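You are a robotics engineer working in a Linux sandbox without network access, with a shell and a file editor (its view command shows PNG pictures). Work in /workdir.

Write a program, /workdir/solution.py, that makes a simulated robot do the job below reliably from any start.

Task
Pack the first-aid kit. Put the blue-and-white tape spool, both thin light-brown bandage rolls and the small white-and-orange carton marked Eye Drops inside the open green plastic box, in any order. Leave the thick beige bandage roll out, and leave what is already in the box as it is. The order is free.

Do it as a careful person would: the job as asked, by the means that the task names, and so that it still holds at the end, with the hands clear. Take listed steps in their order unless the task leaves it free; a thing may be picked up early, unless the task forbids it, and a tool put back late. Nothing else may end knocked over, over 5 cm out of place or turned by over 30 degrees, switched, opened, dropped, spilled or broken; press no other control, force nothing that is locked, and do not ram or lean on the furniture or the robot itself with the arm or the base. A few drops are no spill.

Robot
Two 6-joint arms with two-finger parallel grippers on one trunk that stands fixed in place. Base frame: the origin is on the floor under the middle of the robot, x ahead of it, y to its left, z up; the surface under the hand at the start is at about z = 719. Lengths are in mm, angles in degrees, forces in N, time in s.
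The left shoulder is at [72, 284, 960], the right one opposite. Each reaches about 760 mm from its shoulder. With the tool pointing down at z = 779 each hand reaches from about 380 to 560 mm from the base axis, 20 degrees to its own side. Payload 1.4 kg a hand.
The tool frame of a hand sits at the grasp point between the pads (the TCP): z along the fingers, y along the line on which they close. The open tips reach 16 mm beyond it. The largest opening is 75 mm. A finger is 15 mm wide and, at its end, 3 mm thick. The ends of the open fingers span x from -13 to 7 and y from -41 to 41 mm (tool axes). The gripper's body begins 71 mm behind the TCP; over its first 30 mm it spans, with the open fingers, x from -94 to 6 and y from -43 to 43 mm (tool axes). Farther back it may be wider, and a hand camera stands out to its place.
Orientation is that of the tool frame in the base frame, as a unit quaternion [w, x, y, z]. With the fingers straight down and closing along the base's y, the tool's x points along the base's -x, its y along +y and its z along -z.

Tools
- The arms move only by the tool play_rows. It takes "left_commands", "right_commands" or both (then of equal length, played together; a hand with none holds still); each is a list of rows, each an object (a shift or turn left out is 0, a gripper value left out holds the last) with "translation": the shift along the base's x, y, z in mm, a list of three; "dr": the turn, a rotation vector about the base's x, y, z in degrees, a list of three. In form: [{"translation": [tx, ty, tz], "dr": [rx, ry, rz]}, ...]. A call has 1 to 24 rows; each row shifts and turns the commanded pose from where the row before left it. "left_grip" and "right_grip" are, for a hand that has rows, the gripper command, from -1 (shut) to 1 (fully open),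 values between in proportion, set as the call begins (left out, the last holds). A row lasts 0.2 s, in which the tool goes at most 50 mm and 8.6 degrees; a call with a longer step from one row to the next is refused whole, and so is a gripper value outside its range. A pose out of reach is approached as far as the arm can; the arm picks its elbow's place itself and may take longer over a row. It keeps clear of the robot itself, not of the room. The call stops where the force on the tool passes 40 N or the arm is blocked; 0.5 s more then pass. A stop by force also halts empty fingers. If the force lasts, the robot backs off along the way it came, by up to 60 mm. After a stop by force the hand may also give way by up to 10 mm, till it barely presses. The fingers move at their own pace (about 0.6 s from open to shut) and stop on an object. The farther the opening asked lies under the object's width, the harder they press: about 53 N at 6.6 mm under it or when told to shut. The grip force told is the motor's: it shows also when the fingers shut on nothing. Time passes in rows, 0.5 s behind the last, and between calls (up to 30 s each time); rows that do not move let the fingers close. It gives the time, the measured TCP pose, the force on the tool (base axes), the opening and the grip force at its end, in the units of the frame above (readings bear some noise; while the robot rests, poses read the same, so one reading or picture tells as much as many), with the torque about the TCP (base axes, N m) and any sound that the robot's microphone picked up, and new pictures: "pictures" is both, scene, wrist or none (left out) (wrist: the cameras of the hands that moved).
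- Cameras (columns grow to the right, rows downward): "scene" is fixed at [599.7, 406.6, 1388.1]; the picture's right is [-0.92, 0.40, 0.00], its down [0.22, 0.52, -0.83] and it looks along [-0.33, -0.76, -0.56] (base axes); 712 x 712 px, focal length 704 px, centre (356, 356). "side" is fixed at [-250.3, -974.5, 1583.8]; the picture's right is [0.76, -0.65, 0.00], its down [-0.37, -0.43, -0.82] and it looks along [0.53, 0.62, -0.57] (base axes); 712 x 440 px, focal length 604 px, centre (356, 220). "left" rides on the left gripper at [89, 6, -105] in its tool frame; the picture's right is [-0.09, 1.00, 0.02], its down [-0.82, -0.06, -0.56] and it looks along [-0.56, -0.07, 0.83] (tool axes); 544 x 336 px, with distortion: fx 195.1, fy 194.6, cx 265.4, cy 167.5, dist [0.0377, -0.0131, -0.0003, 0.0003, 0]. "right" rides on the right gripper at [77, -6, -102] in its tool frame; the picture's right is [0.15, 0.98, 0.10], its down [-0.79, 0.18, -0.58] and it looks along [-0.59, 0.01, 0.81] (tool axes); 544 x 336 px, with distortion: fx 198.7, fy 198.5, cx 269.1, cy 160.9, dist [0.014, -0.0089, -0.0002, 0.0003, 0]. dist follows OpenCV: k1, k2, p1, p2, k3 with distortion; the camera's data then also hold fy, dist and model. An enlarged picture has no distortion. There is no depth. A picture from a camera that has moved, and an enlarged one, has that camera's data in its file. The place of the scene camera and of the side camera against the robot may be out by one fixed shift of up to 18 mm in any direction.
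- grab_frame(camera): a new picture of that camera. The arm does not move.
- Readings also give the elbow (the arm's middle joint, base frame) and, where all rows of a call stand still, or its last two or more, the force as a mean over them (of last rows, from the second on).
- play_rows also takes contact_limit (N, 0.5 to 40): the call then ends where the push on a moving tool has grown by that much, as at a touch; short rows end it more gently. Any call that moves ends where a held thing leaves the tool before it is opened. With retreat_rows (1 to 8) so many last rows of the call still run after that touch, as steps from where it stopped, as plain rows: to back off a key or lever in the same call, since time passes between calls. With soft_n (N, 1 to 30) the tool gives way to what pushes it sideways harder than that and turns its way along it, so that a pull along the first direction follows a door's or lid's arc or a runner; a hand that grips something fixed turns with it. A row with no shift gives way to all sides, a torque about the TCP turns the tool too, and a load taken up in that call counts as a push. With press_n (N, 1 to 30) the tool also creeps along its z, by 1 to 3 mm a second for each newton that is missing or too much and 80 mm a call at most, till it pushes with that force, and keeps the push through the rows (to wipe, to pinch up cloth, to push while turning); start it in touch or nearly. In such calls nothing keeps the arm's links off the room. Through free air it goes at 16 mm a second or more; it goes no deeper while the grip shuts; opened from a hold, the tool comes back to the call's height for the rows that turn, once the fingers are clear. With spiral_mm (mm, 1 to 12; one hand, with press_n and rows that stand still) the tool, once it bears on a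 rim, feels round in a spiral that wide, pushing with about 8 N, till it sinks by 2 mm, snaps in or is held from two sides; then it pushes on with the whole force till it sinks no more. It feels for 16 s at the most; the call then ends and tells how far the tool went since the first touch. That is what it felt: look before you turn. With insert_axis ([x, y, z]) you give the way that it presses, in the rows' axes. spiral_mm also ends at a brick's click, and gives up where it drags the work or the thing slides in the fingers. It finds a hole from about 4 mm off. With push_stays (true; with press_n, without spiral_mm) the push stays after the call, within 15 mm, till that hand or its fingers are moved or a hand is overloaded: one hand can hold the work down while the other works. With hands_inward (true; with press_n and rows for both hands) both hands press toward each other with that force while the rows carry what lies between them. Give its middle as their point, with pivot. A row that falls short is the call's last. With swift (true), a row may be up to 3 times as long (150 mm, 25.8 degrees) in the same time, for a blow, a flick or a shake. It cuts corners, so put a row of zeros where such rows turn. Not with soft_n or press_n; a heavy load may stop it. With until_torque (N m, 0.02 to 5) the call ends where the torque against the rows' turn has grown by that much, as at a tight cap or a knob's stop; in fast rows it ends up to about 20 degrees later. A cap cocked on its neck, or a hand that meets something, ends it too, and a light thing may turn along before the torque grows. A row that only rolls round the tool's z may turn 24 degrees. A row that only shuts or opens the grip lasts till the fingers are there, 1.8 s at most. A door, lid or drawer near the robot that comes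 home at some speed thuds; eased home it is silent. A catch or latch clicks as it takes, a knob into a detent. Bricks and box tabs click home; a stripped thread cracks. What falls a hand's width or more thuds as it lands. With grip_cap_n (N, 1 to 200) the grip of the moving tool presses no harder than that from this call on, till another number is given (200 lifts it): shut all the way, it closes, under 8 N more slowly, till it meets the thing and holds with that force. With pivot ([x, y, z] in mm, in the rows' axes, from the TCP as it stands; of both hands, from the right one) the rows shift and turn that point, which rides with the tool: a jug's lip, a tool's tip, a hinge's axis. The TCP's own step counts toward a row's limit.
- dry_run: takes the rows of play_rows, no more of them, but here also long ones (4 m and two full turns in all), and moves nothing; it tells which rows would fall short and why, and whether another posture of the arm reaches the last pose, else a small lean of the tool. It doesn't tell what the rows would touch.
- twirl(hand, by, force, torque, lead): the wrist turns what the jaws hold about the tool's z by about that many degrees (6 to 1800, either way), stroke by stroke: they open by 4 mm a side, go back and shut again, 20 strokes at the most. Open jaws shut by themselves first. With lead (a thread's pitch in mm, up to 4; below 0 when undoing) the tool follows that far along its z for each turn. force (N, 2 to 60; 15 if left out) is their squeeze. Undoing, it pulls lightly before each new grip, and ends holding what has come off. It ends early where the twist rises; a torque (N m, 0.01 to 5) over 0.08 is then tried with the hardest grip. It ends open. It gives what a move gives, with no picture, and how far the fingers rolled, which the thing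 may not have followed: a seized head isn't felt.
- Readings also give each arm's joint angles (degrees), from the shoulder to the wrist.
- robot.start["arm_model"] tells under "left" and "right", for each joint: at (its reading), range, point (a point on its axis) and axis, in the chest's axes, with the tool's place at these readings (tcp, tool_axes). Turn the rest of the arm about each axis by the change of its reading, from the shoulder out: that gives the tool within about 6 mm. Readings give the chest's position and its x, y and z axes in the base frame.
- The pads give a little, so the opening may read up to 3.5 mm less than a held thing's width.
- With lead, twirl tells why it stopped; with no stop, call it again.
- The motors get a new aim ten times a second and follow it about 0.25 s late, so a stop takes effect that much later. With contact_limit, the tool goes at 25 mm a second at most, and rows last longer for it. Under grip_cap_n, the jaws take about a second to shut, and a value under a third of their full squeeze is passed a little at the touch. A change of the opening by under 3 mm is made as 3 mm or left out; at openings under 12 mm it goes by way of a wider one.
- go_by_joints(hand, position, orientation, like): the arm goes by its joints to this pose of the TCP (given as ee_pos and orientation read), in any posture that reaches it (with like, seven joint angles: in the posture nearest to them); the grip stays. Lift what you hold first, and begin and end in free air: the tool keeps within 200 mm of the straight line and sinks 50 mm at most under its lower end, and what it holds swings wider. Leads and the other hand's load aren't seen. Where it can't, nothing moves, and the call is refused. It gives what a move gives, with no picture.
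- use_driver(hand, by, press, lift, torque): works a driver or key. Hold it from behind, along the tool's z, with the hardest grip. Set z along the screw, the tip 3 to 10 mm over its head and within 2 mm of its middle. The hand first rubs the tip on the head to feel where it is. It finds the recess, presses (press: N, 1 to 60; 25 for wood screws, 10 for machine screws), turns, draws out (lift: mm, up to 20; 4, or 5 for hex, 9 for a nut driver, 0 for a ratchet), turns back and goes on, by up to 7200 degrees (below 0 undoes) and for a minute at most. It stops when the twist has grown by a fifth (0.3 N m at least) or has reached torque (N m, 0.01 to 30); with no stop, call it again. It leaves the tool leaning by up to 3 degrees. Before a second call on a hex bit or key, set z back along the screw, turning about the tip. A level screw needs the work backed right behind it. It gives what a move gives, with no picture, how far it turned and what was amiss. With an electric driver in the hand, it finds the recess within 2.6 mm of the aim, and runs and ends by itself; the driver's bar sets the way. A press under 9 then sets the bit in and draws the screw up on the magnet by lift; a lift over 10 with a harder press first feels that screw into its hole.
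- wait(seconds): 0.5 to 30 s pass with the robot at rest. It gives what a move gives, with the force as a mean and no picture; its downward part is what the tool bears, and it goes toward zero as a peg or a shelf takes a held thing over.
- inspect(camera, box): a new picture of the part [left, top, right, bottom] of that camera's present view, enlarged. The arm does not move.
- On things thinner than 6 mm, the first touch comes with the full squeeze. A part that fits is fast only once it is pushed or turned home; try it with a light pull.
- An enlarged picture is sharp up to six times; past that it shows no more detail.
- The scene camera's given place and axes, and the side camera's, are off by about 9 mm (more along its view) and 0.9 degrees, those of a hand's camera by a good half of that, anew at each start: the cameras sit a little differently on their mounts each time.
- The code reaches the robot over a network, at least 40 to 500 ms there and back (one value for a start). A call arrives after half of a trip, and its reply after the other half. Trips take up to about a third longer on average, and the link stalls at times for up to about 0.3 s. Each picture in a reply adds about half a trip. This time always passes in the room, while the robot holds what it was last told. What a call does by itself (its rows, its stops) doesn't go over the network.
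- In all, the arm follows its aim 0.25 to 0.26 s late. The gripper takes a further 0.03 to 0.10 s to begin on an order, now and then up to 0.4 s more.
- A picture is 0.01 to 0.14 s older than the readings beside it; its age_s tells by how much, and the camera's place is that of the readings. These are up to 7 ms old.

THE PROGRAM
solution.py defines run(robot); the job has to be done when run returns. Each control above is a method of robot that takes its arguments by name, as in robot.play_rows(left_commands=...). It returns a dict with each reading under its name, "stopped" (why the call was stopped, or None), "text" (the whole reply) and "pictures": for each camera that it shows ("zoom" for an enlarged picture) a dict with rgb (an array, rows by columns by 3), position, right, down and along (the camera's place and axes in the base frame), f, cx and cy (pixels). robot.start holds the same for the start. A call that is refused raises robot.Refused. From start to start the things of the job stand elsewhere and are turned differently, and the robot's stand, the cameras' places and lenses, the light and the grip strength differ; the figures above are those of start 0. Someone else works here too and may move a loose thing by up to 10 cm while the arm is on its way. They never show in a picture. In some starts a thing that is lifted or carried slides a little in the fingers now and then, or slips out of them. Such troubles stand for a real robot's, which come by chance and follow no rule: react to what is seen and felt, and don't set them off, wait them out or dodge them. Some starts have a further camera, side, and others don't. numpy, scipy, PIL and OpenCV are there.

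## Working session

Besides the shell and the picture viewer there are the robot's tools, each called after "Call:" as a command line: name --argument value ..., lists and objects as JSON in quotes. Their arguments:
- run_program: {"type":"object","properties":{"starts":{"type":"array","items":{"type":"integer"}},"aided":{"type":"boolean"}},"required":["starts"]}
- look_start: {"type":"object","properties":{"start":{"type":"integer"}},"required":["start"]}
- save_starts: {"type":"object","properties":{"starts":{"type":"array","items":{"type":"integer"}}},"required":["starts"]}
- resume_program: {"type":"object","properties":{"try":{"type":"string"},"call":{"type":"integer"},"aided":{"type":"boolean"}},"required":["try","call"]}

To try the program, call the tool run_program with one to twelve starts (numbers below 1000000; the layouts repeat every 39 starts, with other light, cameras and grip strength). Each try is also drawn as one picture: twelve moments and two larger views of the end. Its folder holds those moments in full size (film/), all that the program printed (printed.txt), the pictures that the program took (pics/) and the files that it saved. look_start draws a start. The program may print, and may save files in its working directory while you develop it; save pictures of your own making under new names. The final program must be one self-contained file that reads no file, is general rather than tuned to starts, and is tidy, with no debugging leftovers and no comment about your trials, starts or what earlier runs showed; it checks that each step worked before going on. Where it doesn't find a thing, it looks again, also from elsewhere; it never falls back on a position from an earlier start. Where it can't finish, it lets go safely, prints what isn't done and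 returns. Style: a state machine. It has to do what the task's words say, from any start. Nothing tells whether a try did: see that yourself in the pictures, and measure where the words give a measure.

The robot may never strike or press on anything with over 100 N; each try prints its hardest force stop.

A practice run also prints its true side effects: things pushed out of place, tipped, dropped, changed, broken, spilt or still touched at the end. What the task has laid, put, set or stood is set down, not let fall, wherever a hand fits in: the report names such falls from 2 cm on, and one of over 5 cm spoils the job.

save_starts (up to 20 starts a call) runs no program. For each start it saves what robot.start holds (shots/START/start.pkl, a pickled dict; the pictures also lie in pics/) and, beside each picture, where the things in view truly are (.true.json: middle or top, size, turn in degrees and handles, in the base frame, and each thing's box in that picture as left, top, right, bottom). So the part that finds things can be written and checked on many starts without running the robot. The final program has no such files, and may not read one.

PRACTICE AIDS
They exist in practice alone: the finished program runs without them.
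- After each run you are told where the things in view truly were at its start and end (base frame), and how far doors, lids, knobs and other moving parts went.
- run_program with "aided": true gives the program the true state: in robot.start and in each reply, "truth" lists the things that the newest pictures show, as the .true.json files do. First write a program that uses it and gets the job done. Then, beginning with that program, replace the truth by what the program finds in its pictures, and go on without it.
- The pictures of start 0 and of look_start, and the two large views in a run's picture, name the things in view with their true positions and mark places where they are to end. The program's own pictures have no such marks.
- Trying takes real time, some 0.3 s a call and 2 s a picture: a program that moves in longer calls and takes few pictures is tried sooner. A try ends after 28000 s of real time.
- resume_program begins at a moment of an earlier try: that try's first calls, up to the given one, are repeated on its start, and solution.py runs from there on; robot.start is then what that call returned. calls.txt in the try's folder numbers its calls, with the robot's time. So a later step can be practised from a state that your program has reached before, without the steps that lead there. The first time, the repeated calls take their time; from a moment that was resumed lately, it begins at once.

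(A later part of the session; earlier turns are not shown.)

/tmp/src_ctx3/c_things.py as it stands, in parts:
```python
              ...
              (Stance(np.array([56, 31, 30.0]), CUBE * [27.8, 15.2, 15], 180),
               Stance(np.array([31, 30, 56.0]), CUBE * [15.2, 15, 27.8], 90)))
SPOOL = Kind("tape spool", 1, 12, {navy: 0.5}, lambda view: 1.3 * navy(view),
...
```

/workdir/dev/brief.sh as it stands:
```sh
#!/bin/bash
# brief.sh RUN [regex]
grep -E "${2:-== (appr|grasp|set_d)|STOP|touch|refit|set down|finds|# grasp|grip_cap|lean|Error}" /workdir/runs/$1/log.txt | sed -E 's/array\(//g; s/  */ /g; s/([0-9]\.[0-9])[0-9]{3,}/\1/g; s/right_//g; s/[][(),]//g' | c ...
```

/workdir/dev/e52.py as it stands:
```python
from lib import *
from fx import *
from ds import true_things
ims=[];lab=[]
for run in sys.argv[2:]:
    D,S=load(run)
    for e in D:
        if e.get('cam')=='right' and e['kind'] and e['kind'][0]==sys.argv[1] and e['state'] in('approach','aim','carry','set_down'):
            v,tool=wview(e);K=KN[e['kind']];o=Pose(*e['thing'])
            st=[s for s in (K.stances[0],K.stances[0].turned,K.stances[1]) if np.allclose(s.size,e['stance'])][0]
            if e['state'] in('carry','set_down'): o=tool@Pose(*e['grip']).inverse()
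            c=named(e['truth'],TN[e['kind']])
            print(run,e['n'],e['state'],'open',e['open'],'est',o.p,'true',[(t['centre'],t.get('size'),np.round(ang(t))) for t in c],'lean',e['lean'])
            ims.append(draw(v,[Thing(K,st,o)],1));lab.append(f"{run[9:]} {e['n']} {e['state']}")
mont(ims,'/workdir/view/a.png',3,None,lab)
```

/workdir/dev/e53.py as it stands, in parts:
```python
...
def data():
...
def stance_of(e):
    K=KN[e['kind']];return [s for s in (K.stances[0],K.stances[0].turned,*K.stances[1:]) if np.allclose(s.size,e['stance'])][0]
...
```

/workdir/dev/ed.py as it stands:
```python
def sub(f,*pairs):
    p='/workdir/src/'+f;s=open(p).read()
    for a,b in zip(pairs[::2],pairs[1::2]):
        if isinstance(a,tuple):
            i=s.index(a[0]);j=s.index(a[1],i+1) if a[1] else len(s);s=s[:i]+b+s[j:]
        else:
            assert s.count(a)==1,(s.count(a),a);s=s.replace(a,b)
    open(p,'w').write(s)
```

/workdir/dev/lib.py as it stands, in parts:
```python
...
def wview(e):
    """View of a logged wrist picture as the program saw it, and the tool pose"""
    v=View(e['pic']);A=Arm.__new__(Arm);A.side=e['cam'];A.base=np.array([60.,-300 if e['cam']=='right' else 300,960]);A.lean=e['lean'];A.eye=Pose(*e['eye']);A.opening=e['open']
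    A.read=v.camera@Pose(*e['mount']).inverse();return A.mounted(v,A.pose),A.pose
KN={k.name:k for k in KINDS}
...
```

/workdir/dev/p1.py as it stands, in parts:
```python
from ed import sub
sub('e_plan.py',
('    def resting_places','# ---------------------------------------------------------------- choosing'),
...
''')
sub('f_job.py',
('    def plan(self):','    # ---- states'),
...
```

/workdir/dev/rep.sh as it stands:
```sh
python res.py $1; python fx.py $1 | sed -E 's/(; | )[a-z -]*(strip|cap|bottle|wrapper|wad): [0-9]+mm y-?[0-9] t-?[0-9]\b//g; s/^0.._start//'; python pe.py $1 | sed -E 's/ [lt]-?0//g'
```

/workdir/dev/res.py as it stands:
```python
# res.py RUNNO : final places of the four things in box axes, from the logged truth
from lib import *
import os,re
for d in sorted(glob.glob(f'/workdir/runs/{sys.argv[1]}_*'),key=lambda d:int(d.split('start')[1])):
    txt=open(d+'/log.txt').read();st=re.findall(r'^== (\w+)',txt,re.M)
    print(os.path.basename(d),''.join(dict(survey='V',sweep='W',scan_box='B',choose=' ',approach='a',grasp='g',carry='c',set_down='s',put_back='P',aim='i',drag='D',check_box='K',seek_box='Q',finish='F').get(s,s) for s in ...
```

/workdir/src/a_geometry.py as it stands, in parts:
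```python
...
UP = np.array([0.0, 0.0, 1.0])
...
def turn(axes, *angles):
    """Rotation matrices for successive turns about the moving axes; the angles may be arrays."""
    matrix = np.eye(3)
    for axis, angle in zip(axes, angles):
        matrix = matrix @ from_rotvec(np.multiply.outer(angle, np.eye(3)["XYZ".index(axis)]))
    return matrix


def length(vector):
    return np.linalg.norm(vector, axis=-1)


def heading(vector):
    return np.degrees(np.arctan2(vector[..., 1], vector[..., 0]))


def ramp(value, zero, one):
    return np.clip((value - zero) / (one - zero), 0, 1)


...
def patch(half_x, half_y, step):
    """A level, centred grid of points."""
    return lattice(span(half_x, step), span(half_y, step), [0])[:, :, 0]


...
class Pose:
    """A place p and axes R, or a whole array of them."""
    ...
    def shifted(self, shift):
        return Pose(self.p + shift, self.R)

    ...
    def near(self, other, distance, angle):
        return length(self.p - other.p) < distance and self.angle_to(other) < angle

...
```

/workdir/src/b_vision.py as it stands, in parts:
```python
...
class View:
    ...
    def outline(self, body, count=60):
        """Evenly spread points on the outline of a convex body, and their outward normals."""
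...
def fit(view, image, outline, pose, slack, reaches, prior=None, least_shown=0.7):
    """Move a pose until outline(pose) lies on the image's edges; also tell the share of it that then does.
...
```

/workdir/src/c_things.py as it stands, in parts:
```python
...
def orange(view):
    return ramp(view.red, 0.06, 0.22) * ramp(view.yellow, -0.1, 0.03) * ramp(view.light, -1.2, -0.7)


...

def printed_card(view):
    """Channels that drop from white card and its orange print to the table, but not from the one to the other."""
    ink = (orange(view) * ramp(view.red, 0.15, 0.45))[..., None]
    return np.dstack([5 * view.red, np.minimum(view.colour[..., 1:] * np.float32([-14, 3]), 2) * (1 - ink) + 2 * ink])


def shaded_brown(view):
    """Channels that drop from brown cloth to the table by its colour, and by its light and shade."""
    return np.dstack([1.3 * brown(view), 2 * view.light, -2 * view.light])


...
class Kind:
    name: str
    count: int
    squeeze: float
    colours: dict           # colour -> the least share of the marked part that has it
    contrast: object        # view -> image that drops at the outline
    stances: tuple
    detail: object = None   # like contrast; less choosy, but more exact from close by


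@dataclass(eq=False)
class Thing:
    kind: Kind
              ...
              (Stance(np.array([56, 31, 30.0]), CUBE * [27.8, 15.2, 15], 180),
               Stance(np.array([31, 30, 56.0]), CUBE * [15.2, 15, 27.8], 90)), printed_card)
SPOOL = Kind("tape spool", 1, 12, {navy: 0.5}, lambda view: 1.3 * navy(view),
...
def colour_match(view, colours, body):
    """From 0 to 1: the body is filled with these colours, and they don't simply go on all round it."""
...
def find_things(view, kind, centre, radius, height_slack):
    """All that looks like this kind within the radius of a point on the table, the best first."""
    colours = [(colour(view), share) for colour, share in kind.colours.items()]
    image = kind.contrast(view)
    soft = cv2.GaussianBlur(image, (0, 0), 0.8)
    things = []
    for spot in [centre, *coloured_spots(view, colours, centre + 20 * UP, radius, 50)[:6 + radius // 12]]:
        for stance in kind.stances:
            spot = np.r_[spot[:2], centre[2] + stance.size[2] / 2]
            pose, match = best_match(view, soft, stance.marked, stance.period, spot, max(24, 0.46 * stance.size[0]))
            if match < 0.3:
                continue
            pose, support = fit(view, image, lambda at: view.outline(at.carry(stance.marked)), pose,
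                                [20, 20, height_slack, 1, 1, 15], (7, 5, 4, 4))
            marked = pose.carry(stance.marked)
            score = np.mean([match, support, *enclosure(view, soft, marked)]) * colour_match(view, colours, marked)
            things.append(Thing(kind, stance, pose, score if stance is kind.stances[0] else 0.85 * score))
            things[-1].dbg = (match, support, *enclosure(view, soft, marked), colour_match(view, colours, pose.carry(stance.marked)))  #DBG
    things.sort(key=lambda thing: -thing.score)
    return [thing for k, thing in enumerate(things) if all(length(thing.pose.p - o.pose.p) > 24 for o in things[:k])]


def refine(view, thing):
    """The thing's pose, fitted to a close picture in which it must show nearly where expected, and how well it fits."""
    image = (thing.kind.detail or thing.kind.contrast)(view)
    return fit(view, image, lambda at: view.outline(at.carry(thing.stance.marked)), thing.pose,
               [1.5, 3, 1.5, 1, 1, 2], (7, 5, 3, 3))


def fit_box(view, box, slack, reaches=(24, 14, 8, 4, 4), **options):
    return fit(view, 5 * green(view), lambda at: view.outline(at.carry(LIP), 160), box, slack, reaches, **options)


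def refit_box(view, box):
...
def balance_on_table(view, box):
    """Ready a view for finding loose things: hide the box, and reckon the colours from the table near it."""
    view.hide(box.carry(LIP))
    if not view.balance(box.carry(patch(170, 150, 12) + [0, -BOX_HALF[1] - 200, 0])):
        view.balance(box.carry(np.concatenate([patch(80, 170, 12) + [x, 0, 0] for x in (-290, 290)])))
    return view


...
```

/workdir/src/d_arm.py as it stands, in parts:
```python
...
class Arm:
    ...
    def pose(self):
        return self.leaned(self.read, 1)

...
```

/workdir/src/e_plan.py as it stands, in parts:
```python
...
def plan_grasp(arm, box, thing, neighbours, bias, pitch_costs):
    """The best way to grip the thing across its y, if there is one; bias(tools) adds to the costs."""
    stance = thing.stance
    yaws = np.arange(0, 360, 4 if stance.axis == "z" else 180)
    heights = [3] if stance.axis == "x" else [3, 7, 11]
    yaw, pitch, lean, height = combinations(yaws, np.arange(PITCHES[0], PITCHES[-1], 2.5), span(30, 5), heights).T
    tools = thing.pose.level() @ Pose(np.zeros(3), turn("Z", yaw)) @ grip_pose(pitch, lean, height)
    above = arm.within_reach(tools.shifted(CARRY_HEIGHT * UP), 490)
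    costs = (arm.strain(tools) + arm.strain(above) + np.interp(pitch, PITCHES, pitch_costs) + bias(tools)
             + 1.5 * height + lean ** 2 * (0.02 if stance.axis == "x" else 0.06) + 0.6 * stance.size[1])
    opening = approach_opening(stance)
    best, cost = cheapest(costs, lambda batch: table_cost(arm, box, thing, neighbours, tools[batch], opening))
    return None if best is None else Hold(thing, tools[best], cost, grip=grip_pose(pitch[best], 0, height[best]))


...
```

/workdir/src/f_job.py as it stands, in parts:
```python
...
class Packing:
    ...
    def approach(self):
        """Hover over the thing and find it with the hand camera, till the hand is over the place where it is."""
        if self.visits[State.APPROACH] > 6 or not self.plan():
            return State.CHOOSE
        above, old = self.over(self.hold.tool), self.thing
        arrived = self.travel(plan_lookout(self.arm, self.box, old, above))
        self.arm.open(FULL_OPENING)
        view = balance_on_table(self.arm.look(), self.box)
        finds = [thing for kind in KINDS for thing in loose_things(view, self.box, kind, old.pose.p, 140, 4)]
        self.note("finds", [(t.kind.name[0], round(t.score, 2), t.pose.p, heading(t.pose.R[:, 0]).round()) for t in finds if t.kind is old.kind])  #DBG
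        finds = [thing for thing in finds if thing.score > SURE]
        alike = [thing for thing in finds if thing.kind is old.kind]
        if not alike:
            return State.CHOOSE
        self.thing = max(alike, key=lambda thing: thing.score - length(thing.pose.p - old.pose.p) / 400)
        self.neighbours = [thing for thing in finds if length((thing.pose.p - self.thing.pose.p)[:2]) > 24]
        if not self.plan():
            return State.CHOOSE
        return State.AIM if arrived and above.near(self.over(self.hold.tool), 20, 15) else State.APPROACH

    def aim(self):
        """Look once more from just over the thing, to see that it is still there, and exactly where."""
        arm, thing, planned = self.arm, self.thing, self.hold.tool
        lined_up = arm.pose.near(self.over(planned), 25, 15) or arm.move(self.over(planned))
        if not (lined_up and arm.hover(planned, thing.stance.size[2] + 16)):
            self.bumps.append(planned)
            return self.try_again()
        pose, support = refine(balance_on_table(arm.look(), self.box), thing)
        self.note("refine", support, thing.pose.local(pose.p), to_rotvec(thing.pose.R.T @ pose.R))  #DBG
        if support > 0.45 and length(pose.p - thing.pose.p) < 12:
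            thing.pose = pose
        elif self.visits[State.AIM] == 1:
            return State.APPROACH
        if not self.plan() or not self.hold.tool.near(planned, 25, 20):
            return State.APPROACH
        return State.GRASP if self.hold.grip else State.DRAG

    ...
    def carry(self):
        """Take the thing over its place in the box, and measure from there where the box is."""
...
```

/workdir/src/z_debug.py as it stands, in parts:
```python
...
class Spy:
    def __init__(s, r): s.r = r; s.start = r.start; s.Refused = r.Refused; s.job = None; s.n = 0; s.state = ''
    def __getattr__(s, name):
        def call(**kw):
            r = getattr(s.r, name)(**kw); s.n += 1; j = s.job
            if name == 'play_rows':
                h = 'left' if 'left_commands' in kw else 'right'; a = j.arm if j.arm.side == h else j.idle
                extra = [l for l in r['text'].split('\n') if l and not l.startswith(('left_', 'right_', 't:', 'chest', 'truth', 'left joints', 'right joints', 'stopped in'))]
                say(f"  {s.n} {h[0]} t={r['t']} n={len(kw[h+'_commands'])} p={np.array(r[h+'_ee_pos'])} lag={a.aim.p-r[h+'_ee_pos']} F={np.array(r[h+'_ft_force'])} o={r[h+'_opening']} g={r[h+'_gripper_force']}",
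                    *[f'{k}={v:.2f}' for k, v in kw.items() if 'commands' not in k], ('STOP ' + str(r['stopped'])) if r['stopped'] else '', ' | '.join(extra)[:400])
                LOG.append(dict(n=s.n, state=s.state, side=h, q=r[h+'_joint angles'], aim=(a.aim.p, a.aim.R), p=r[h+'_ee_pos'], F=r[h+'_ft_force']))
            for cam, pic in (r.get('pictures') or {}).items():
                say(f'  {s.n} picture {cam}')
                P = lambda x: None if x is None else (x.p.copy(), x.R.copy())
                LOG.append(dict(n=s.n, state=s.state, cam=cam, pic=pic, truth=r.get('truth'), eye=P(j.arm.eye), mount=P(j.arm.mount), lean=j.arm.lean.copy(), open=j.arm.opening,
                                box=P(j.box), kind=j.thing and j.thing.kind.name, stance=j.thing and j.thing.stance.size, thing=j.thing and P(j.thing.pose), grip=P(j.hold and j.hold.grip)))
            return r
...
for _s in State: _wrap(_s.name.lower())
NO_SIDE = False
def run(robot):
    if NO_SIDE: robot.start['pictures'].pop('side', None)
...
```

```bash
cd /workdir/dev && python - <<'E'
from ed import sub
sub('c_things.py','27.8], 90)), printed_card)','27.8], 90)))')
E
python e52.py t 017_start58 | cut -c1-200; bash brief.sh 017_start58 '== (appr|aim|grasp|drag).*tape|finds.*.t|# grasp|refine|at grasp|STOP' | grep -A40 -m1 'approach tape'
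```

```text
017_start58 163 approach open 74.9 est [ 647.8 -353.2  719.1] true [([649.0, -361.0, 727.0], [39.0, 39.0, 26.0], array([-117.0,    0.0]))] lean [ 1.3 -6.4  5.9]
017_start58 165 approach open 74.9 est [ 671.1 -359.9  722.8] true [([649.0, -361.0, 727.0], [39.0, 39.0, 26.0], array([-117.0,    0.0]))] lean [ 1.3 -6.4  5.9]
017_start58 170 aim open 74.9 est [ 668.3 -361.7  720.7] true [([649.0, -361.0, 727.0], [39.0, 39.0, 26.0], array([-117.0,    0.0]))] lean [ 1.3 -6.4  5.9]
017_start58 173 approach open 74.9 est [ 668.3 -361.7  720.7] true [([649.0, -361.0, 727.0], [39.0, 39.0, 26.0], array([-117.0,    0.0]))] lean [ 1.3 -6.4  5.9]
017_start58 178 aim open 74.9 est [ 670.4 -360.0  720.6] true [([649.0, -361.0, 727.0], [39.0, 39.0, 26.0], array([-117.0,    0.0]))] lean [ 1.3 -6.4  5.9]
017_start58 187 approach open 74.9 est [ 670.4 -360.0  720.6] true [([643.0, -355.0, 727.0], [39.0, 39.0, 26.0], array([-121.0,    0.0]))] lean [ 1.3 -6.4  5.9]
017_start58 192 aim open 74.9 est [ 659.6 -348.4  718.9] true [([643.0, -355.0, 727.0], [39.0, 39.0, 26.0], array([-121.0,    0.0]))] lean [ 1.3 -6.4  5.9]
017_start58 204 approach open 74.9 est [ 656.3 -359.6  716.3] true [([643.0, -355.0, 727.0], [39.0, 39.0, 26.0], array([-121.0,    0.0]))] lean [ 1.3 -6.4  5.9]
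017_start58 210 aim open 74.9 est [ 649.9 -350.8  725.8] true [([643.0, -355.0, 727.0], [39.0, 39.0, 26.0], array([-121.0,    0.0]))] lean [ 1.3 -6.4  5.9]
017_start58 227 approach open 74.6 est [ 643.5 -354.8  722.4] true [([629.0, -342.0, 727.0], [39.0, 39.0, 26.0], array([-120.0,    0.0]))] lean [ 1.3 -6.4  5.9]
017_start58 229 approach open 74.6 est [ 621.4 -337.8  726.3] true [([629.0, -342.0, 727.0], [39.0, 39.0, 26.0], array([-120.0,    0.0]))] lean [ 1.3 -6.4  5.9]
017_start58 232 aim open 74.6 est [ 622.3 -333.1  726.3] true [([629.0, -342.0, 727.0], [39.0, 39.0, 26.0], array([-120.0,    0.0]))] lean [ 1.3 -6.4  5.9]
017_start58 245 carry open 37.4 est [ 520.8 -402.1  828.2] true [([518.0, -400.0, 829.0], [39.0, 39.0, 26.0], array([ 145.0,    2.0]))] lean [ 1.3 -6.4  5.9]
017_start58 259 set_down open 37.4 est [ 520.4 -409.4  751.5] true [([514.0, -409.0, 755.0], [39.0, 39.0, 26.0], array([ 142.0,    1.0]))] lean [ 1.3 -6.4  5.9]
== approach tape spool
 # grasp 82 39.0 42.0  643.8 -348.4 725.9 160.0 35.0 49.0 512.0
 # finds 't' 1.0  671.1 -359.9 722.8 1.0 't' 0.38  694.6 -375.6 729.2 149.0
 # grasp 78 39.0 42.0  666.6 -355.6 733.6 155.0 31.0 46.0 514.0
== approach tape spool
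 # grasp 77 39.0 42.0  666.6 -355.6 733.6 155.0 31.0 46.0 514.0
 # finds 't' 1.0  668.3 -361.7 720.7 7.0 't' 0.55  690.2 -379.7 722.4 139.0
 # grasp 84 39.0 45.0  663.9 -357.1 735.2 154.0 34.0 48.0 508.0
== aim tape spool
 # refine 0.2 -0.9 -1.3 -0.5 -0.1 0.0 -0.0
== approach tape spool
 # grasp 83 39.0 45.0  663.9 -357.1 735.2 154.0 34.0 48.0 508.0
 # finds 't' 1.0  670.4 -360.0 720.6 -1.0 't' 0.34  689.8 -377.8 729.9 133.0
 # grasp 80 39.0 45.0  666.0 -355.4 735.1 154.0 34.0 48.0 511.0
== aim tape spool
 # refine 0.15 -0.6 -0.9 -0.5  0.0 0.0 -0.0
 # grasp 80 39.0 45.0  666.0 -355.4 735.1 154.0 34.0 48.0 511.0
== grasp tape spool
 # at grasp  3.9 -2.5 13.4
== approach tape spool
 # grasp 96 39.0 45.0  665.1 -356.4 735.1 151.0 32.0 22.0 511.0
 # finds 't' 1.0  659.6 -348.4 718.9 2.0 't' 0.64  683.7 -354.4 722.0 165.0
 # grasp 89 39.0 40.0  654.3 -345.4 730.0 153.0 24.0 23.0 503.0
== aim tape spool
 # refine 0.57  -3.8 -11.1 -2.5 -1.1 -0.9 0.1
 # grasp 123 113 124 144 211 384 39.0 38.0  651.1 -356.7 731.5 155.0 26.0 12.0 513.0
== grasp tape spool
 # at grasp -0.7 -0.2 9.0
== approach tape spool
 # grasp 122 94 95 112 186 375 39.0 -16.9 24.8 -0.0  654.0 -361.8 740.0 153.0 36.0 -73.0 493.0
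 # finds 't' 0.99  649.9 -350.8 725.8 -3.0
 # grasp 92 86 39.0 -16.9 24.8 -0.0  648.0 -353.2 749.9 156.0 35.0 -72.0 492.0
== aim tape spool
 # refine 0.98 -6.2 -4.3 -3.4  0.2 -0.4 0.1
 # grasp 92 90 39.0 -16.9 24.8 -0.0  642.1 -357.1 746.9 158.0 35.0 -72.0 495.0
== drag tape spool
== approach tape spool
 # grasp 86 39.0 15.0  639.6 -356.5 739.2 162.0 2.0 -52.0 512.0
 # finds 't' 0.79  621.4 -337.8 726.3 -0.0
 # grasp 61 39.0 15.0  617.8 -339.8 743.3 165.0 -0.0 -49.0 506.0
== approach tape spool
```

View /workdir/view/a.png

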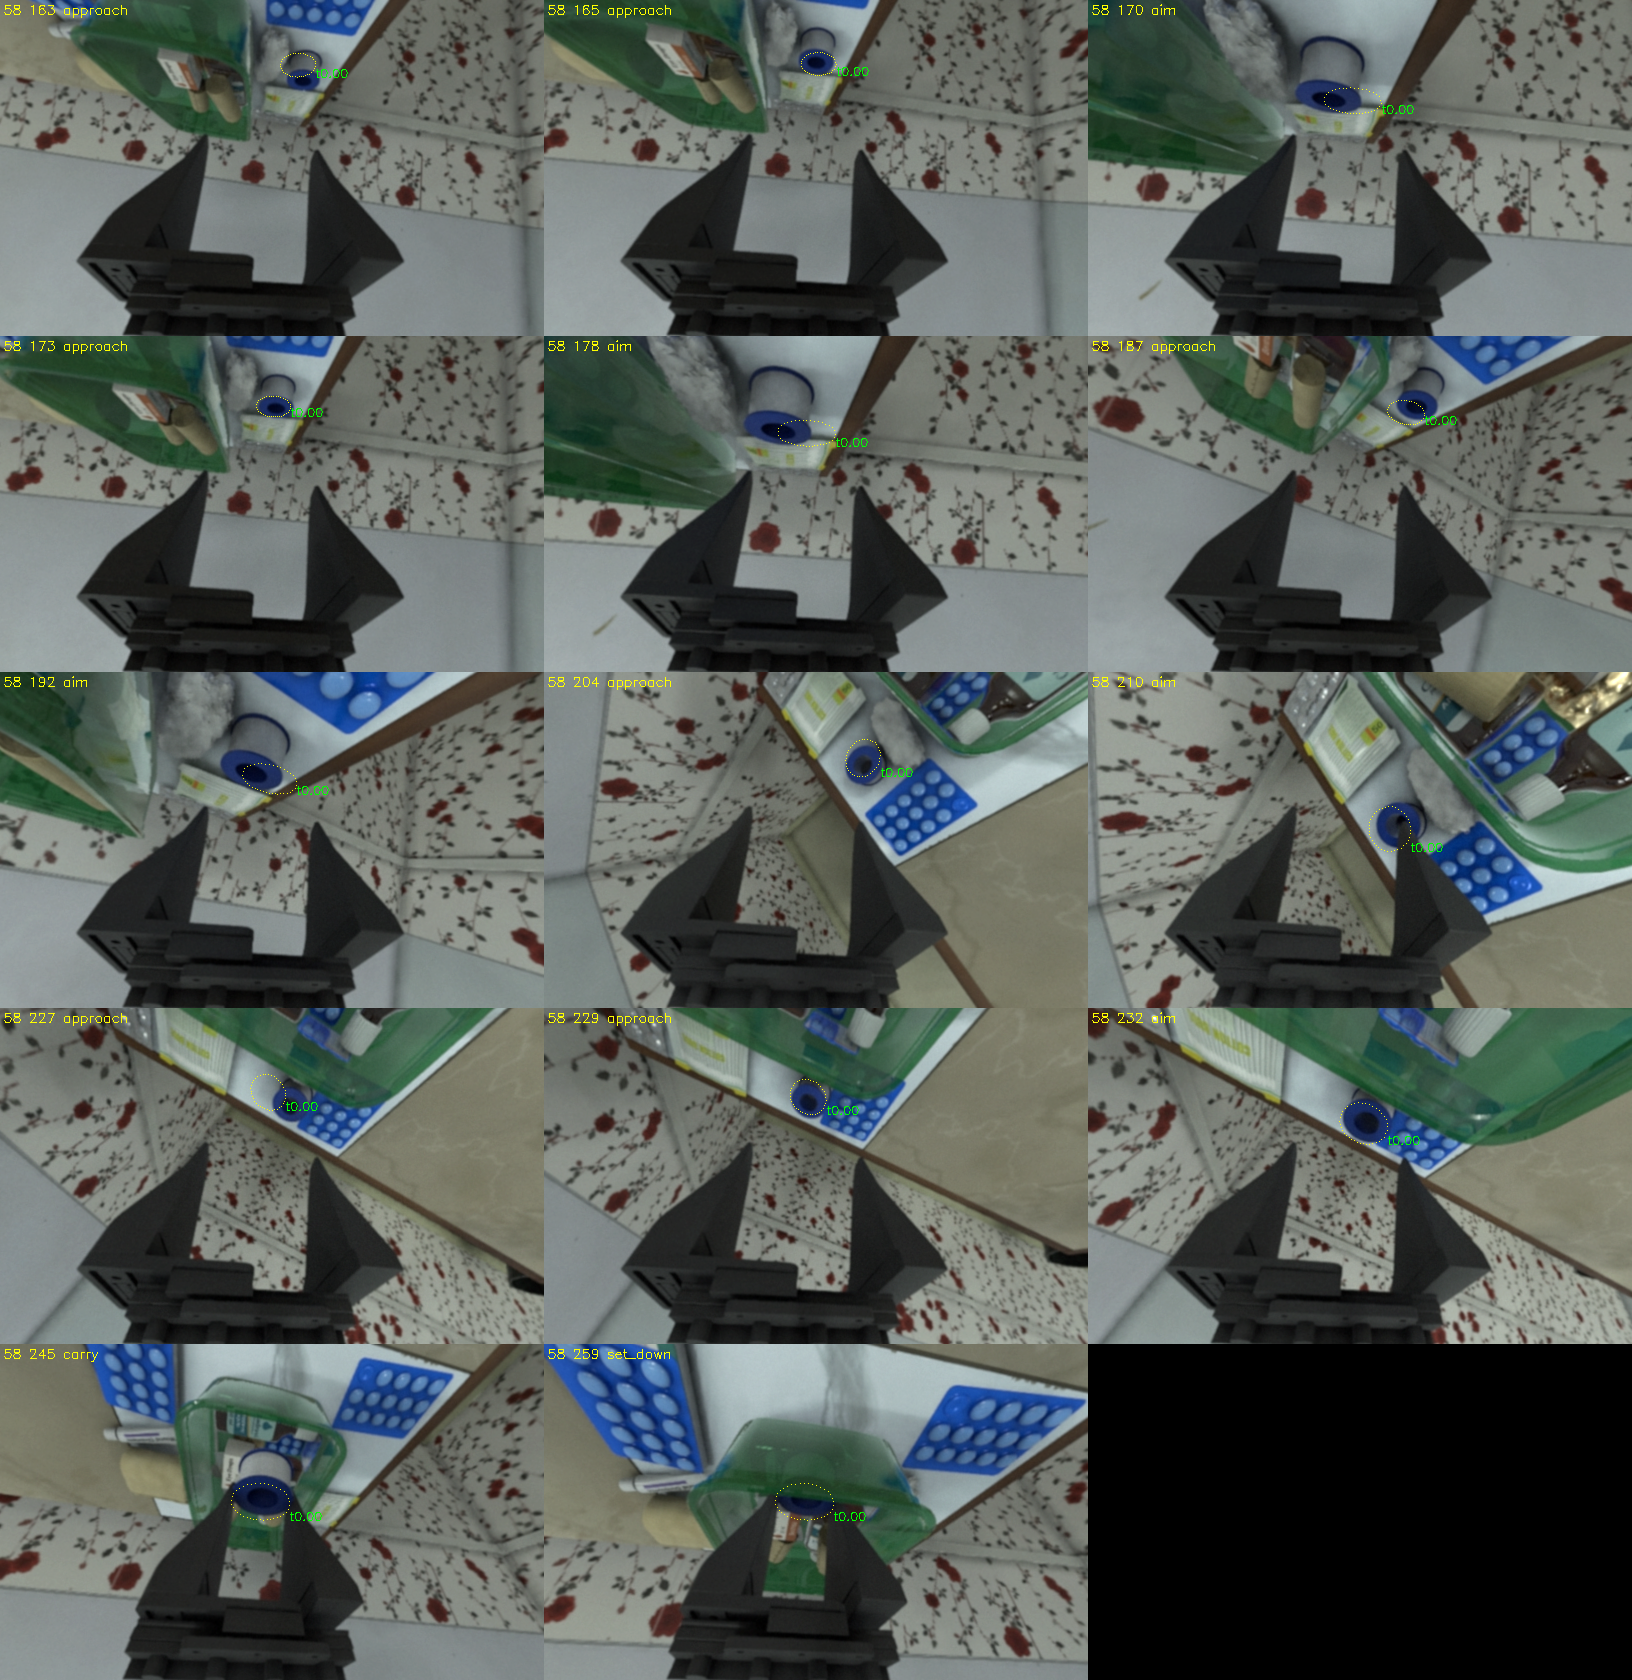

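```bash
cd /workdir/dev && cat > e57.py <<'E'
from e53 import *
rng=np.random.default_rng(0)
for k in sys.argv[1]:
  X=[]
  for tag,app,e,P in data():
    if e['kind'][0]!=k: continue
    v,tool=wview(e);B=Pose(*e['box']);balance_on_table(v,B);K=KN[e['kind']];im=(K.detail or K.contrast)(v);st=stance_of(e);o=Pose(*e['thing']);Z=turn('Z',-heading(np.cross(tool.R[:,1],UP)))
    col=[(c(v),s) for c,s in K.colours.items()];r=[]
    for o2 in (o,o.shifted(15*turn('Z',rng.uniform(0,360))[:,0]),o.shifted(60*turn('Z',rng.uniform(0,360))[:,0])):
        F=[fit(v,im,lambda at:v.outline(at.carry(st.marked)),o2.shifted(s),[3,3,2.5,1,1,2],(7,5,3,3)) for s in patch(12,12,12).reshape(-1,3)]
        r.append([(s,length(p.p-o2.p),colour_match(v,col,p.carry(st.marked)),*(Z@(p.p-P))) for p,s in F])
    X.append(r)
  X=np.array(X)
  for j in range(3):
    for name,key in (('mid',lambda x:-np.abs(np.arange(9)-4)+0*x[...,0]),('d80',lambda x:x[...,0]-x[...,1]/80),('d40',lambda x:x[...,0]-x[...,1]/40),('c80',lambda x:x[...,0]*x[...,2]-x[...,1]/80),('c50',lambda x:x[...,0]*x[...,2]-x[...,1]/50)):
        x=X[:,j];x=x[np.arange(len(x)),key(x).argmax(1)];e=x[:,3:]
        if j<2 or name=='c80':print(k,(0,15,60)[j],name,np.median(e,0),'sd',e.std(0),'max',np.abs(e).max(0),'sup*col',np.percentile(x[:,0]*x[:,2],[0,5,20,50,90,100])*100)
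E
python e57.py et > /tmp/a.txt & python e57.py b; wait; cat /tmp/a.txt
```

```text
b 0 mid [-3.7 -0.2  6.1] sd [ 6.7  1.7  3.5] max [ 16.8   6.2  13.4] sup*col [  6.7  48.3  65.0  78.3  85.0  96.7]
b 0 d80 [-5.1 -0.2  6.2] sd [ 6.4  2.3  3.2] max [ 19.0  13.4  14.5] sup*col [ 19.2  56.7  70.0  80.0  90.0  96.7]
b 0 d40 [-3.9 -0.2  6.2] sd [ 6.3  2.3  3.2] max [ 19.0  13.4  13.4] sup*col [ 19.2  54.7  70.0  79.5  90.0  96.7]
b 0 c80 [-5.1 -0.2  6.2] sd [ 6.4  2.3  3.2] max [ 19.0  13.4  14.5] sup*col [ 19.2  56.7  70.0  80.0  90.0  96.7]
b 0 c50 [-3.9 -0.2  6.2] sd [ 6.3  2.3  3.1] max [ 19.0  13.4  13.4] sup*col [ 19.2  56.7  70.0  80.0  90.0  96.7]
b 15 mid [-4.2 -0.7  6.4] sd [ 10.8  10.5   4.4] max [ 29.1  20.9  16.3] sup*col [  0.0   0.8   2.3  11.4  66.7  95.0]
b 15 d80 [-5.6 -0.1  5.7] sd [ 7.2  2.3  3.6] max [ 21.6  13.4  14.7] sup*col [ 16.4  53.3  66.7  80.0  91.7  98.3]
b 15 d40 [-5.6  0.1  5.7] sd [ 8.6  2.4  3.7] max [ 26.0  13.4  14.7] sup*col [ 16.1  45.0  63.3  78.3  91.7  98.3]
b 15 c80 [-5.6 -0.1  5.7] sd [ 7.2  2.3  3.6] max [ 21.6  13.4  14.7] sup*col [ 21.0  53.3  66.7  80.0  91.7  98.3]
b 15 c50 [-5.0  0.0  5.7] sd [ 7.7  2.3  3.6] max [ 26.0  13.4  14.7] sup*col [ 16.5  53.3  65.0  78.3  91.7  98.3]
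b 60 c80 [ 6.4 -4.8  7.0] sd [ 40.3  43.3   4.6] max [ 68.5  66.9  15.7] sup*col [  0.0   0.0   0.0   0.0   6.6  55.9]
e 0 mid [-2.8 -0.3  3.9] sd [ 5.0  1.7  4.1] max [ 14.6   3.7  10.2] sup*col [ 43.3  61.7  69.3  90.0  96.7  98.3]
e 0 d80 [-2.4 -0.1  3.8] sd [ 7.0  1.9  4.2] max [ 26.6   5.4  10.5] sup*col [ 58.3  63.3  78.3  90.0  96.7  98.3]
e 0 d40 [-2.5 -0.1  4.0] sd [ 5.0  1.8  4.3] max [ 14.6   4.1  10.5] sup*col [ 58.3  63.3  76.7  90.0  96.7  98.3]
e 0 c80 [-2.4 -0.1  3.8] sd [ 7.0  1.9  4.2] max [ 26.6   5.4  10.5] sup*col [ 58.3  63.3  78.3  90.0  96.7  98.3]
e 0 c50 [-2.4 -0.1  3.9] sd [ 5.0  1.7  4.3] max [ 14.6   4.1  10.5] sup*col [ 58.3  63.3  76.7  90.0  96.7  98.3]
e 15 mid [-1.1 -0.8  4.5] sd [ 10.4  12.3   4.9] max [ 26.7  24.5  13.3] sup*col [  0.1   2.0   5.3  23.9  90.0  96.7]
e 15 d80 [-3.0 -0.1  3.8] sd [ 6.0  1.8  3.8] max [ 27.5   4.0  10.8] sup*col [  56.7   63.3   78.3   91.7   96.7  100.0]
e 15 d40 [-3.0 -0.3  4.0] sd [ 6.4  4.2  3.9] max [ 27.5  24.5  10.8] sup*col [   1.4   61.7   78.3   90.0   96.7  100.0]
e 15 c80 [-3.0 -0.1  3.8] sd [ 6.0  1.8  3.8] max [ 27.5   4.0  10.8] sup*col [  56.7   63.3   78.3   91.7   96.7  100.0]
e 15 c50 [-3.0 -0.3  4.0] sd [ 6.0  1.8  3.8] max [ 27.5   4.0  10.8] sup*col [  56.7   63.3   78.3   91.7   96.7  100.0]
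e 60 c80 [ 12.6 -17.8   5.5] sd [ 44.8  36.7   5.4] max [ 69.7  62.5  14.0] sup*col [  0.0   0.0   0.0   0.0  20.2  41.5]
t 0 mid [ 1.3 -0.2  0.4] sd [ 3.1  2.4  1.8] max [ 7.5  6.4  5.1] sup*col [   0.0   78.3  100.0  100.0  100.0  100.0]
t 0 d80 [ 0.1 -0.1  0.6] sd [ 3.6  2.4  1.9] max [ 7.5  6.4  5.1] sup*col [   0.0   80.3  100.0  100.0  100.0  100.0]
t 0 d40 [-0.3 -0.2  0.8] sd [ 3.8  2.4  1.9] max [ 7.5  6.4  5.1] sup*col [   0.0   80.3  100.0  100.0  100.0  100.0]
t 0 c80 [ 0.3 -0.1  0.6] sd [ 3.8  2.4  2.3] max [ 8.3  6.4  8.2] sup*col [  63.2   80.8  100.0  100.0  100.0  100.0]
t 0 c50 [ 0.2 -0.2  0.8] sd [ 4.0  2.4  2.4] max [ 8.3  6.4  8.2] sup*col [  63.2   80.8  100.0  100.0  100.0  100.0]
t 15 mid [ 0.9 -0.1 -0.8] sd [ 7.3  5.3  3.4] max [ 14.6  19.2   8.2] sup*col [   7.6    9.2   61.7   96.7  100.0  100.0]
t 15 d80 [ 0.4 -0.2 -0.3] sd [ 5.7  2.4  2.5] max [ 14.6   7.0   7.5] sup*col [  66.7   78.9   98.3  100.0  100.0  100.0]
t 15 d40 [ 0.4 -0.2 -0.4] sd [ 6.2  2.4  2.7] max [ 14.6   7.0   7.5] sup*col [  66.7   78.9   96.7  100.0  100.0  100.0]
t 15 c80 [ 0.4 -0.2 -0.3] sd [ 5.7  2.4  2.5] max [ 14.6   7.0   7.5] sup*col [  66.7   78.9   98.3  100.0  100.0  100.0]
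t 15 c50 [ 0.4 -0.2 -0.4] sd [ 6.0  2.4  2.6] max [ 14.6   7.0   7.5] sup*col [  66.7   78.9   97.3  100.0  100.0  100.0]
t 60 c80 [ -0.9 -16.6  -0.5] sd [ 41.9  42.6   3.1] max [ 63.1  62.3   8.6] sup*col [ 0.0  0.0  0.0  0.0  0.0  0.0]
```

```bash
cd /workdir/dev && python - <<'E'
from ed import sub
sub('c_things.py',('def refine','\n\n\ndef fit_box'),'''def refine(view, thing):
    """The thing's pose, fitted to a close picture in which it must show nearly where expected, and how well it fits."""
    kind, marked = thing.kind, thing.stance.marked
    image, colours = (kind.detail or kind.contrast)(view), kind.coloured(view)
    fits = [fit(view, image, lambda at: view.outline(at.carry(marked)), thing.pose.shifted(shift),
                [4, 4, 3, 1, 1, 2], (7, 5, 3, 3)) for shift in patch(12, 12, 12).reshape(-1, 3)]
    fits = [(pose, support * colour_match(view, colours, pose.carry(marked))) for pose, support in fits]
    return max(fits, key=lambda found: found[1] - length(found[0].p - thing.pose.p) / 50)''',
'''less choosy, but more exact from close by
''','''less choosy, but more exact from close by

    def coloured(self, view):
        return [(colour(view), share) for colour, share in self.colours.items()]
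''',
'''    colours = [(colour(view), share) for colour, share in kind.colours.items()]
    image = kind.contrast(view)
''','''    image, colours = kind.contrast(view), kind.coloured(view)
''',
('def printed_card','\n\n\ndef shaded'),'''def printed_card(view):
    """Channels that drop from white card and its orange print to the table: redness, blueness and brightness."""
    ink = (orange(view) * ramp(view.red, 0.15, 0.45))[..., None]
    card = np.minimum(view.colour[..., 1:] * np.float32([-14, 3]), 2)
    return np.dstack([5 * view.red, card + ink * (2 - card)])''')
sub('f_job.py','if support > 0.45 and length(pose.p - thing.pose.p) < 12:','if support > 0.45:',
'''        self.neighbours = [thing for thing in finds if length((thing.pose.p - self.thing.pose.p)[:2]) > 24]
''','''        self.neighbours = [thing for thing in finds if length((thing.pose.p - self.thing.pose.p)[:2]) > 24
                           and (thing.kind is not old.kind or old.kind.count > 1)]
''','self.hold.tool.near(planned, 25, 20)','self.hold.tool.near(planned, 30, 20)')
sub('e_plan.py','''+ 1.5 * height + lean ** 2 * (0.02 if stance.axis == "x" else 0.06) + 0.6 * stance.size[1])''','''+ 1.5 * height + lean ** 2 * (0.02 if stance.axis == "x" else 0.06) + (stance.size[1] / 13.6) ** 3)''')
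sub('z_debug.py','''            r = getattr(s.r, name)(**kw); s.n += 1; j = s.job
''','''            j = s.job
            if name == 'play_rows' and s.state == 'carry':
                s.carries += 1
            if name == 'play_rows' and s.state == 'carry' and s.carries in SLIPS:
                k = j.arm.side + '_commands'; rows = kw[k]; g = j.arm.side + '_grip'
                s.r.play_rows(**{k: rows[:max(int(len(rows) * SLIPS[s.carries]), 1)]})
                s.r.play_rows(**{k: [{}], g: 0.6}); r = s.r.play_rows(**{k: [{}] * 5, g: -1.0}); r['stopped'] = 'INJECTED SLIP'; s.n += 2
            else: r = getattr(s.r, name)(**kw)
            s.n += 1
''',"s.state = ''","s.state = ''; s.carries = 0",'NO_SIDE = False','NO_SIDE = False\nSLIPS = {1: 0.6, 5: 0.4, 10: 0.5}')
E
bash build.sh debug
```

```text
1505 lines
```

Call:
run_program --starts '[85,86,87,58]' --aided true

```text
start 85: the program ran to its end; ended at 564 s after 296 calls; force stops 0; side effects: none; picture: runs/018_start85/film.png
truly, at the start (base frame, mm): tape spool middle [662.0, -241.0, 729.0], turned 42.0 degrees; first-aid box middle [598.0, -379.0, 753.0], turned -132.0 degrees; bandage roll middle [528.0, -142.0, 729.0]; bandage roll middle [479.0, -238.0, 728.0]; eye drop carton middle [313.0, -28.0, 731.0], turned 38.0 degrees; plaster pack middle [441.0, -406.0, 722.0], turned -127.0 degrees; tablet strip middle [449.0, -413.0, 730.0], turned -127.0 degrees; antiseptic bottle middle [538.0, -323.0, 732.0], turned -42.0 degrees; bottle cap middle [567.0, -291.0, 732.0], turned -42.0 degrees; ointment tube middle [491.0, -461.0, 722.0], turned -36.0 degrees; tube cap middle [468.0, -493.0, 727.0], turned -36.0 degrees; medicine spoon middle [541.0, -397.0, 723.0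], turned -131.0 degrees; short tablet strip middle [591.0, -295.0, 735.0], turned 47.0 degrees; cut tablet strip middle [581.0, -324.0, 722.0], turned -132.0 degrees; vitamin strip middle [572.0, -374.0, 722.0], turned -131.0 degrees; tablet strip middle [592.0, -216.0, 719.0], turned -38.0 degrees
truly, at the end (base frame, mm): tape spool middle [540.0, -336.0, 757.0], turned -57.0 degrees; first-aid box middle [600.0, -377.0, 753.0], turned -132.0 degrees; bandage roll middle [626.0, -436.0, 736.0]; bandage roll middle [642.0, -365.0, 762.0]; eye drop carton middle [581.0, -382.0, 740.0], turned -38.0 degrees; plaster pack middle [441.0, -406.0, 722.0], turned -127.0 degrees; tablet strip middle [449.0, -413.0, 730.0], turned -127.0 degrees; antiseptic bottle middle [540.0, -322.0, 732.0], turned -42.0 degrees; bottle cap middle [569.0, -290.0, 732.0], turned -42.0 degrees; ointment tube middle [491.0, -461.0, 722.0], turned -36.0 degrees; tube cap middle [468.0, -493.0, 727.0], turned -36.0 degrees; medicine spoon middle [542.0, -396.0, 723.0], turned -131.0 degrees; short tablet strip middle [594.0, -293.0, 735.0], turned 47.0 degrees; cut tablet strip middle [583.0, -322.0, 722.0], turned -132.0 degrees; vitamin strip middle [574.0, -372.0, 722.0], turned -132.0 degrees; tablet strip middle [590.0, -215.0, 719.0], turned -38.0 degrees

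start 86: the program ran to its end; ended at 87 s after 25 calls; force stops 0; side effects: none; picture: runs/018_start86/film.png
truly, at the start (base frame, mm): tape spool middle [708.0, -222.0, 736.0], turned -175.0 degrees; first-aid box middle [649.0, -366.0, 760.0], turned -128.0 degrees; bandage roll middle [562.0, -135.0, 736.0]; bandage roll middle [520.0, -234.0, 735.0]; eye drop carton middle [372.0, -273.0, 738.0], turned -23.0 degrees; plaster pack middle [487.0, -395.0, 729.0], turned -140.0 degrees; tablet strip middle [493.0, -403.0, 737.0], turned -140.0 degrees; left bench drawer middle [234.0, -314.0, 594.0], slid to 0.0 (shut 0.0, open 330.0); antiseptic bottle middle [585.0, -315.0, 739.0], turned -38.0 degrees; tube cap middle [527.0, -489.0, 734.0], turned -32.0 degrees; ointment tube middle [548.0, -456.0, 729.0], turned -32.0 degrees; bottle cap middle [611.0, -281.0, 739.0], turned -38.0 degrees; medicine spoon middle [593.0, -388.0, 730.0], turned -127.0 degrees
truly, at the end (base frame, mm): tape spool middle [708.0, -222.0, 736.0], turned -175.0 degrees; first-aid box middle [649.0, -366.0, 760.0], turned -128.0 degrees; bandage roll middle [562.0, -135.0, 736.0]; bandage roll middle [520.0, -234.0, 735.0]; eye drop carton middle [372.0, -273.0, 738.0], turned -23.0 degrees; plaster pack middle [487.0, -395.0, 729.0], turned -140.0 degrees; tablet strip middle [493.0, -403.0, 737.0], turned -140.0 degrees; left bench drawer middle [234.0, -314.0, 594.0], slid to 0.0 (shut 0.0, open 330.0); antiseptic bottle middle [585.0, -315.0, 739.0], turned -38.0 degrees; tube cap middle [527.0, -489.0, 734.0], turned -32.0 degrees; ointment tube middle [548.0, -456.0, 729.0], turned -32.0 degrees; bottle cap middle [611.0, -281.0, 739.0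], turned -38.0 degrees; medicine spoon middle [593.0, -388.0, 730.0], turned -127.0 degrees
truly, parts that move: left bench drawer slides from 0 (shut) to 330 (open) mm: 0 at the start, 0 to 0 on the way, 0 at the end
Not packed: 1 x eye-drop carton
Not packed: 2 x bandage roll
Not packed: 1 x tape spool

start 87: the program ran to its end; ended at 516 s after 255 calls; force stops 0; side effects: none; picture: runs/018_start87/film.png
truly, at the start (base frame, mm): tape spool middle [708.0, -238.0, 740.0], turned -178.0 degrees; first-aid box middle [624.0, -364.0, 764.0], turned -133.0 degrees; bandage roll middle [558.0, -126.0, 740.0]; bandage roll middle [507.0, -221.0, 739.0]; eye drop carton middle [430.0, -171.0, 742.0], turned -20.0 degrees; plaster pack middle [463.0, -377.0, 733.0], turned -145.0 degrees; tablet strip middle [468.0, -386.0, 741.0], turned -145.0 degrees; antiseptic bottle middle [565.0, -307.0, 743.0], turned -43.0 degrees; tube cap middle [492.0, -476.0, 738.0], turned -37.0 degrees; ointment tube middle [516.0, -444.0, 733.0], turned -37.0 degrees; medicine spoon middle [567.0, -381.0, 734.0], turned -131.0 degrees; bottle cap middle [594.0, -276.0, 743.0], turned -43.0 degrees; crepe bandage middle [560.0, -473.0, 749.0]; vitamin strip middle [599.0, -358.0, 733.0], turned -132.0 degrees; short tablet strip middle [619.0, -279.0, 746.0], turned 47.0 degrees; cut tablet strip middle [608.0, -308.0, 733.0], turned -133.0 degrees
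truly, at the end (base frame, mm): tape spool middle [643.0, -337.0, 774.0], turned -69.0 degrees; first-aid box middle [625.0, -364.0, 764.0], turned -133.0 degrees; bandage roll middle [628.0, -426.0, 747.0]; bandage roll middle [605.0, -365.0, 748.0]; eye drop carton middle [677.0, -422.0, 750.0], turned -42.0 degrees; plaster pack middle [463.0, -377.0, 733.0], turned -145.0 degrees; tablet strip middle [468.0, -386.0, 741.0], turned -145.0 degrees; antiseptic bottle middle [565.0, -308.0, 743.0], turned -43.0 degrees; tube cap middle [492.0, -476.0, 738.0], turned -37.0 degrees; ointment tube middle [516.0, -444.0, 733.0], turned -37.0 degrees; medicine spoon middle [567.0, -381.0, 734.0], turned -133.0 degrees; bottle cap middle [594.0, -276.0, 743.0], turned -43.0 degrees; crepe bandage middle [560.0, -473.0, 749.0]; vitamin strip middle [599.0, -358.0, 733.0], turned -133.0 degrees; short tablet strip middle [619.0, -280.0, 746.0], turned 47.0 degrees; cut tablet strip middle [609.0, -308.0, 733.0], turned -133.0 degrees

start 58: the program ran to its end; ended at 1055 s after 456 calls; force stops 0; side effects: none; picture: runs/018_start58/film.png
truly, at the start (base frame, mm): tape spool middle [649.0, -361.0, 727.0], turned -117.0 degrees; first-aid box middle [577.0, -470.0, 751.0], turned -139.0 degrees; bandage roll middle [535.0, -227.0, 727.0]; bandage roll middle [474.0, -316.0, 726.0]; eye drop carton middle [367.0, -287.0, 729.0], turned -136.0 degrees; tablet strip middle [419.0, -477.0, 728.0], turned -147.0 degrees; plaster pack middle [414.0, -468.0, 719.0], turned -147.0 degrees; antiseptic bottle middle [523.0, -408.0, 729.0], turned -49.0 degrees; ointment tube middle [461.0, -540.0, 720.0], turned -43.0 degrees; tube cap middle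 [434.0, -569.0, 725.0], turned -43.0 degrees; medicine spoon middle [517.0, -482.0, 720.0], turned -137.0 degrees; short tablet strip middle [580.0, -386.0, 733.0], turned 41.0 degrees; vitamin strip middle [552.0, -462.0, 720.0], turned -138.0 degrees; cut tablet strip middle [566.0, -414.0, 720.0], turned -139.0 degrees; crepe bandage middle [502.0, -573.0, 736.0]; empty foil wrapper middle [555.0, -493.0, 723.0], its own corners [[539.0, -465.0, 723.0], [523.0, -491.0, 723.0], [572.0, -522.0, 722.0], [588.0, -495.0, 722.0]], 100% lying open
truly, at the end (base frame, mm): tape spool middle [511.0, -409.0, 754.0], turned 21.0 degrees; first-aid box middle [575.0, -472.0, 751.0], turned -138.0 degrees; bandage roll middle [593.0, -455.0, 760.0]; bandage roll middle [601.0, -540.0, 733.0]; eye drop carton middle [542.0, -470.0, 738.0], turned 142.0 degrees; tablet strip middle [419.0, -477.0, 728.0], turned -147.0 degrees; plaster pack middle [414.0, -468.0, 719.0], turned -147.0 degrees; antiseptic bottle middle [521.0, -412.0, 729.0], turned -47.0 degrees; ointment tube middle [461.0, -540.0, 720.0], turned -43.0 degrees; tube cap middle [434.0, -569.0, 725.0], turned -43.0 degrees; medicine spoon middle [516.0, -484.0, 720.0], turned -137.0 degrees; short tablet strip middle [577.0, -387.0, 733.0], turned 41.0 degrees; vitamin strip middle [551.0, -464.0, 720.0], turned -138.0 degrees; crepe bandage middle [502.0, -573.0, 736.0]; empty foil wrapper middle [554.0, -494.0, 723.0], its own corners [[538.0, -466.0, 723.0], [522.0, -492.0, 723.0], [571.0, -523.0, 722.0], [587.0, -497.0, 722.0]], 100% lying open; tablet strip middle [584.0, -300.0, 717.0], turned -47.0 degrees
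truly, parts that move: left bench drawer slides from 0 (shut) to 330 (open) mm: 0 at the start, 0 to 0 on the way, 0 at the end
```

```bash
cd /workdir/dev && bash rep.sh 018; bash brief.sh 018_start86 '==|#|STOP' 200
```

```text
018_start58 VKB aigcB aigcsB aigcB aigcsB aigcsB aaiaaaiaig aaiaig aiaiD aiaig aiaiD aaigcB aaigcsB V F 
018_start85 VKB aigcB aaigcsB aaigcB aigcsB aigcsB aaigcB aaiaigcsB V F 
018_start86 VKBBBBBBBF 
018_start87 VKB aigcB aigcscB aigcsB aigcsB aigcB aaiaaigcsB V F 
58 band(-25,-1,46)y99t1 band(26,68,19)y70t0 eye (23,-24,24)y100t0 tape(5,-90,40)y159t174 | first-aid box: 3mm y1 t0
85 band(-37,23,46)y101t1 band(26,59,20)y67t1 eye (16,-11,24)y94t0 tape(10,-72,41)y75t6 | first-aid box: 3mm y0 t0
86 band(-128,-211,13)y178t2 OUT! band(-25,-183,12)y179t1 OUT! eye (97,-276,15)y105t0 OUT! tape(-150,-42,13)y133t0 OUT! | 
87 band(14,-14,21)y102t1 band(43,44,20)y91t8 eye (7,78,23)y91t0 tape(-32,-5,47)y64t2 | empty foil wrapper: 4mm y-15 t0
== survey 
 # leads 'eye-' 1.03  375.9 -279.0 734.0 'band' 0.86  521.4 -234.8 733.3 'band' 0.74  566.1 -131.2 733.3 'tape' 1.1  707.8 -217.7 732.1 'eye-' 0.49  761.0 -195.6 734.2 'band' 0.36  581.9 -457.8 733.2
== check_box 
 # check 0.52 116.1 -49.0 -41.8  17.5 -16.3 -77.1
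== scan_box 
 # scan 0.6  723.9 -400.3 672.3  0.9 -1.7 172.5
== scan_box 
 # scan 0.54  731.3 -330.4 665.4  -2.4 -0.7 -88.8
== scan_box 
 # scan 0.52  728.6 -459.3 667.3 -0.7 1.7 86.7
== scan_box 
 # scan 0.52  720.9 -316.9 669.7  1.4 0.0 -86.1
== scan_box 
 # scan 0.46  699.6 -362.9 684.2  10.6 -21.5 -2.5
== scan_box 
 # scan 0.57  696.4 -380.3 684.7 -9.1 -2.4 -5.4
 # scan 0.54  713.3 -452.0 696.1 -4.0 0.0 86.2
== scan_box 
== finish Traceback (most recent call last):
  File "/workdir/dev/pe.py", line 20, in <module>
    Z=turn('Z',-heading(B.p-[60,-300,0]));r=Z@B.R@e;tc=Z@touch;dy=(ang(t)[0]-heading(B.R[:,0])-plan[1][0]+90)%180-90
                                                         ^^^^^
NameError: name 'touch' is not defined. Did you mean: 'truth'?
```

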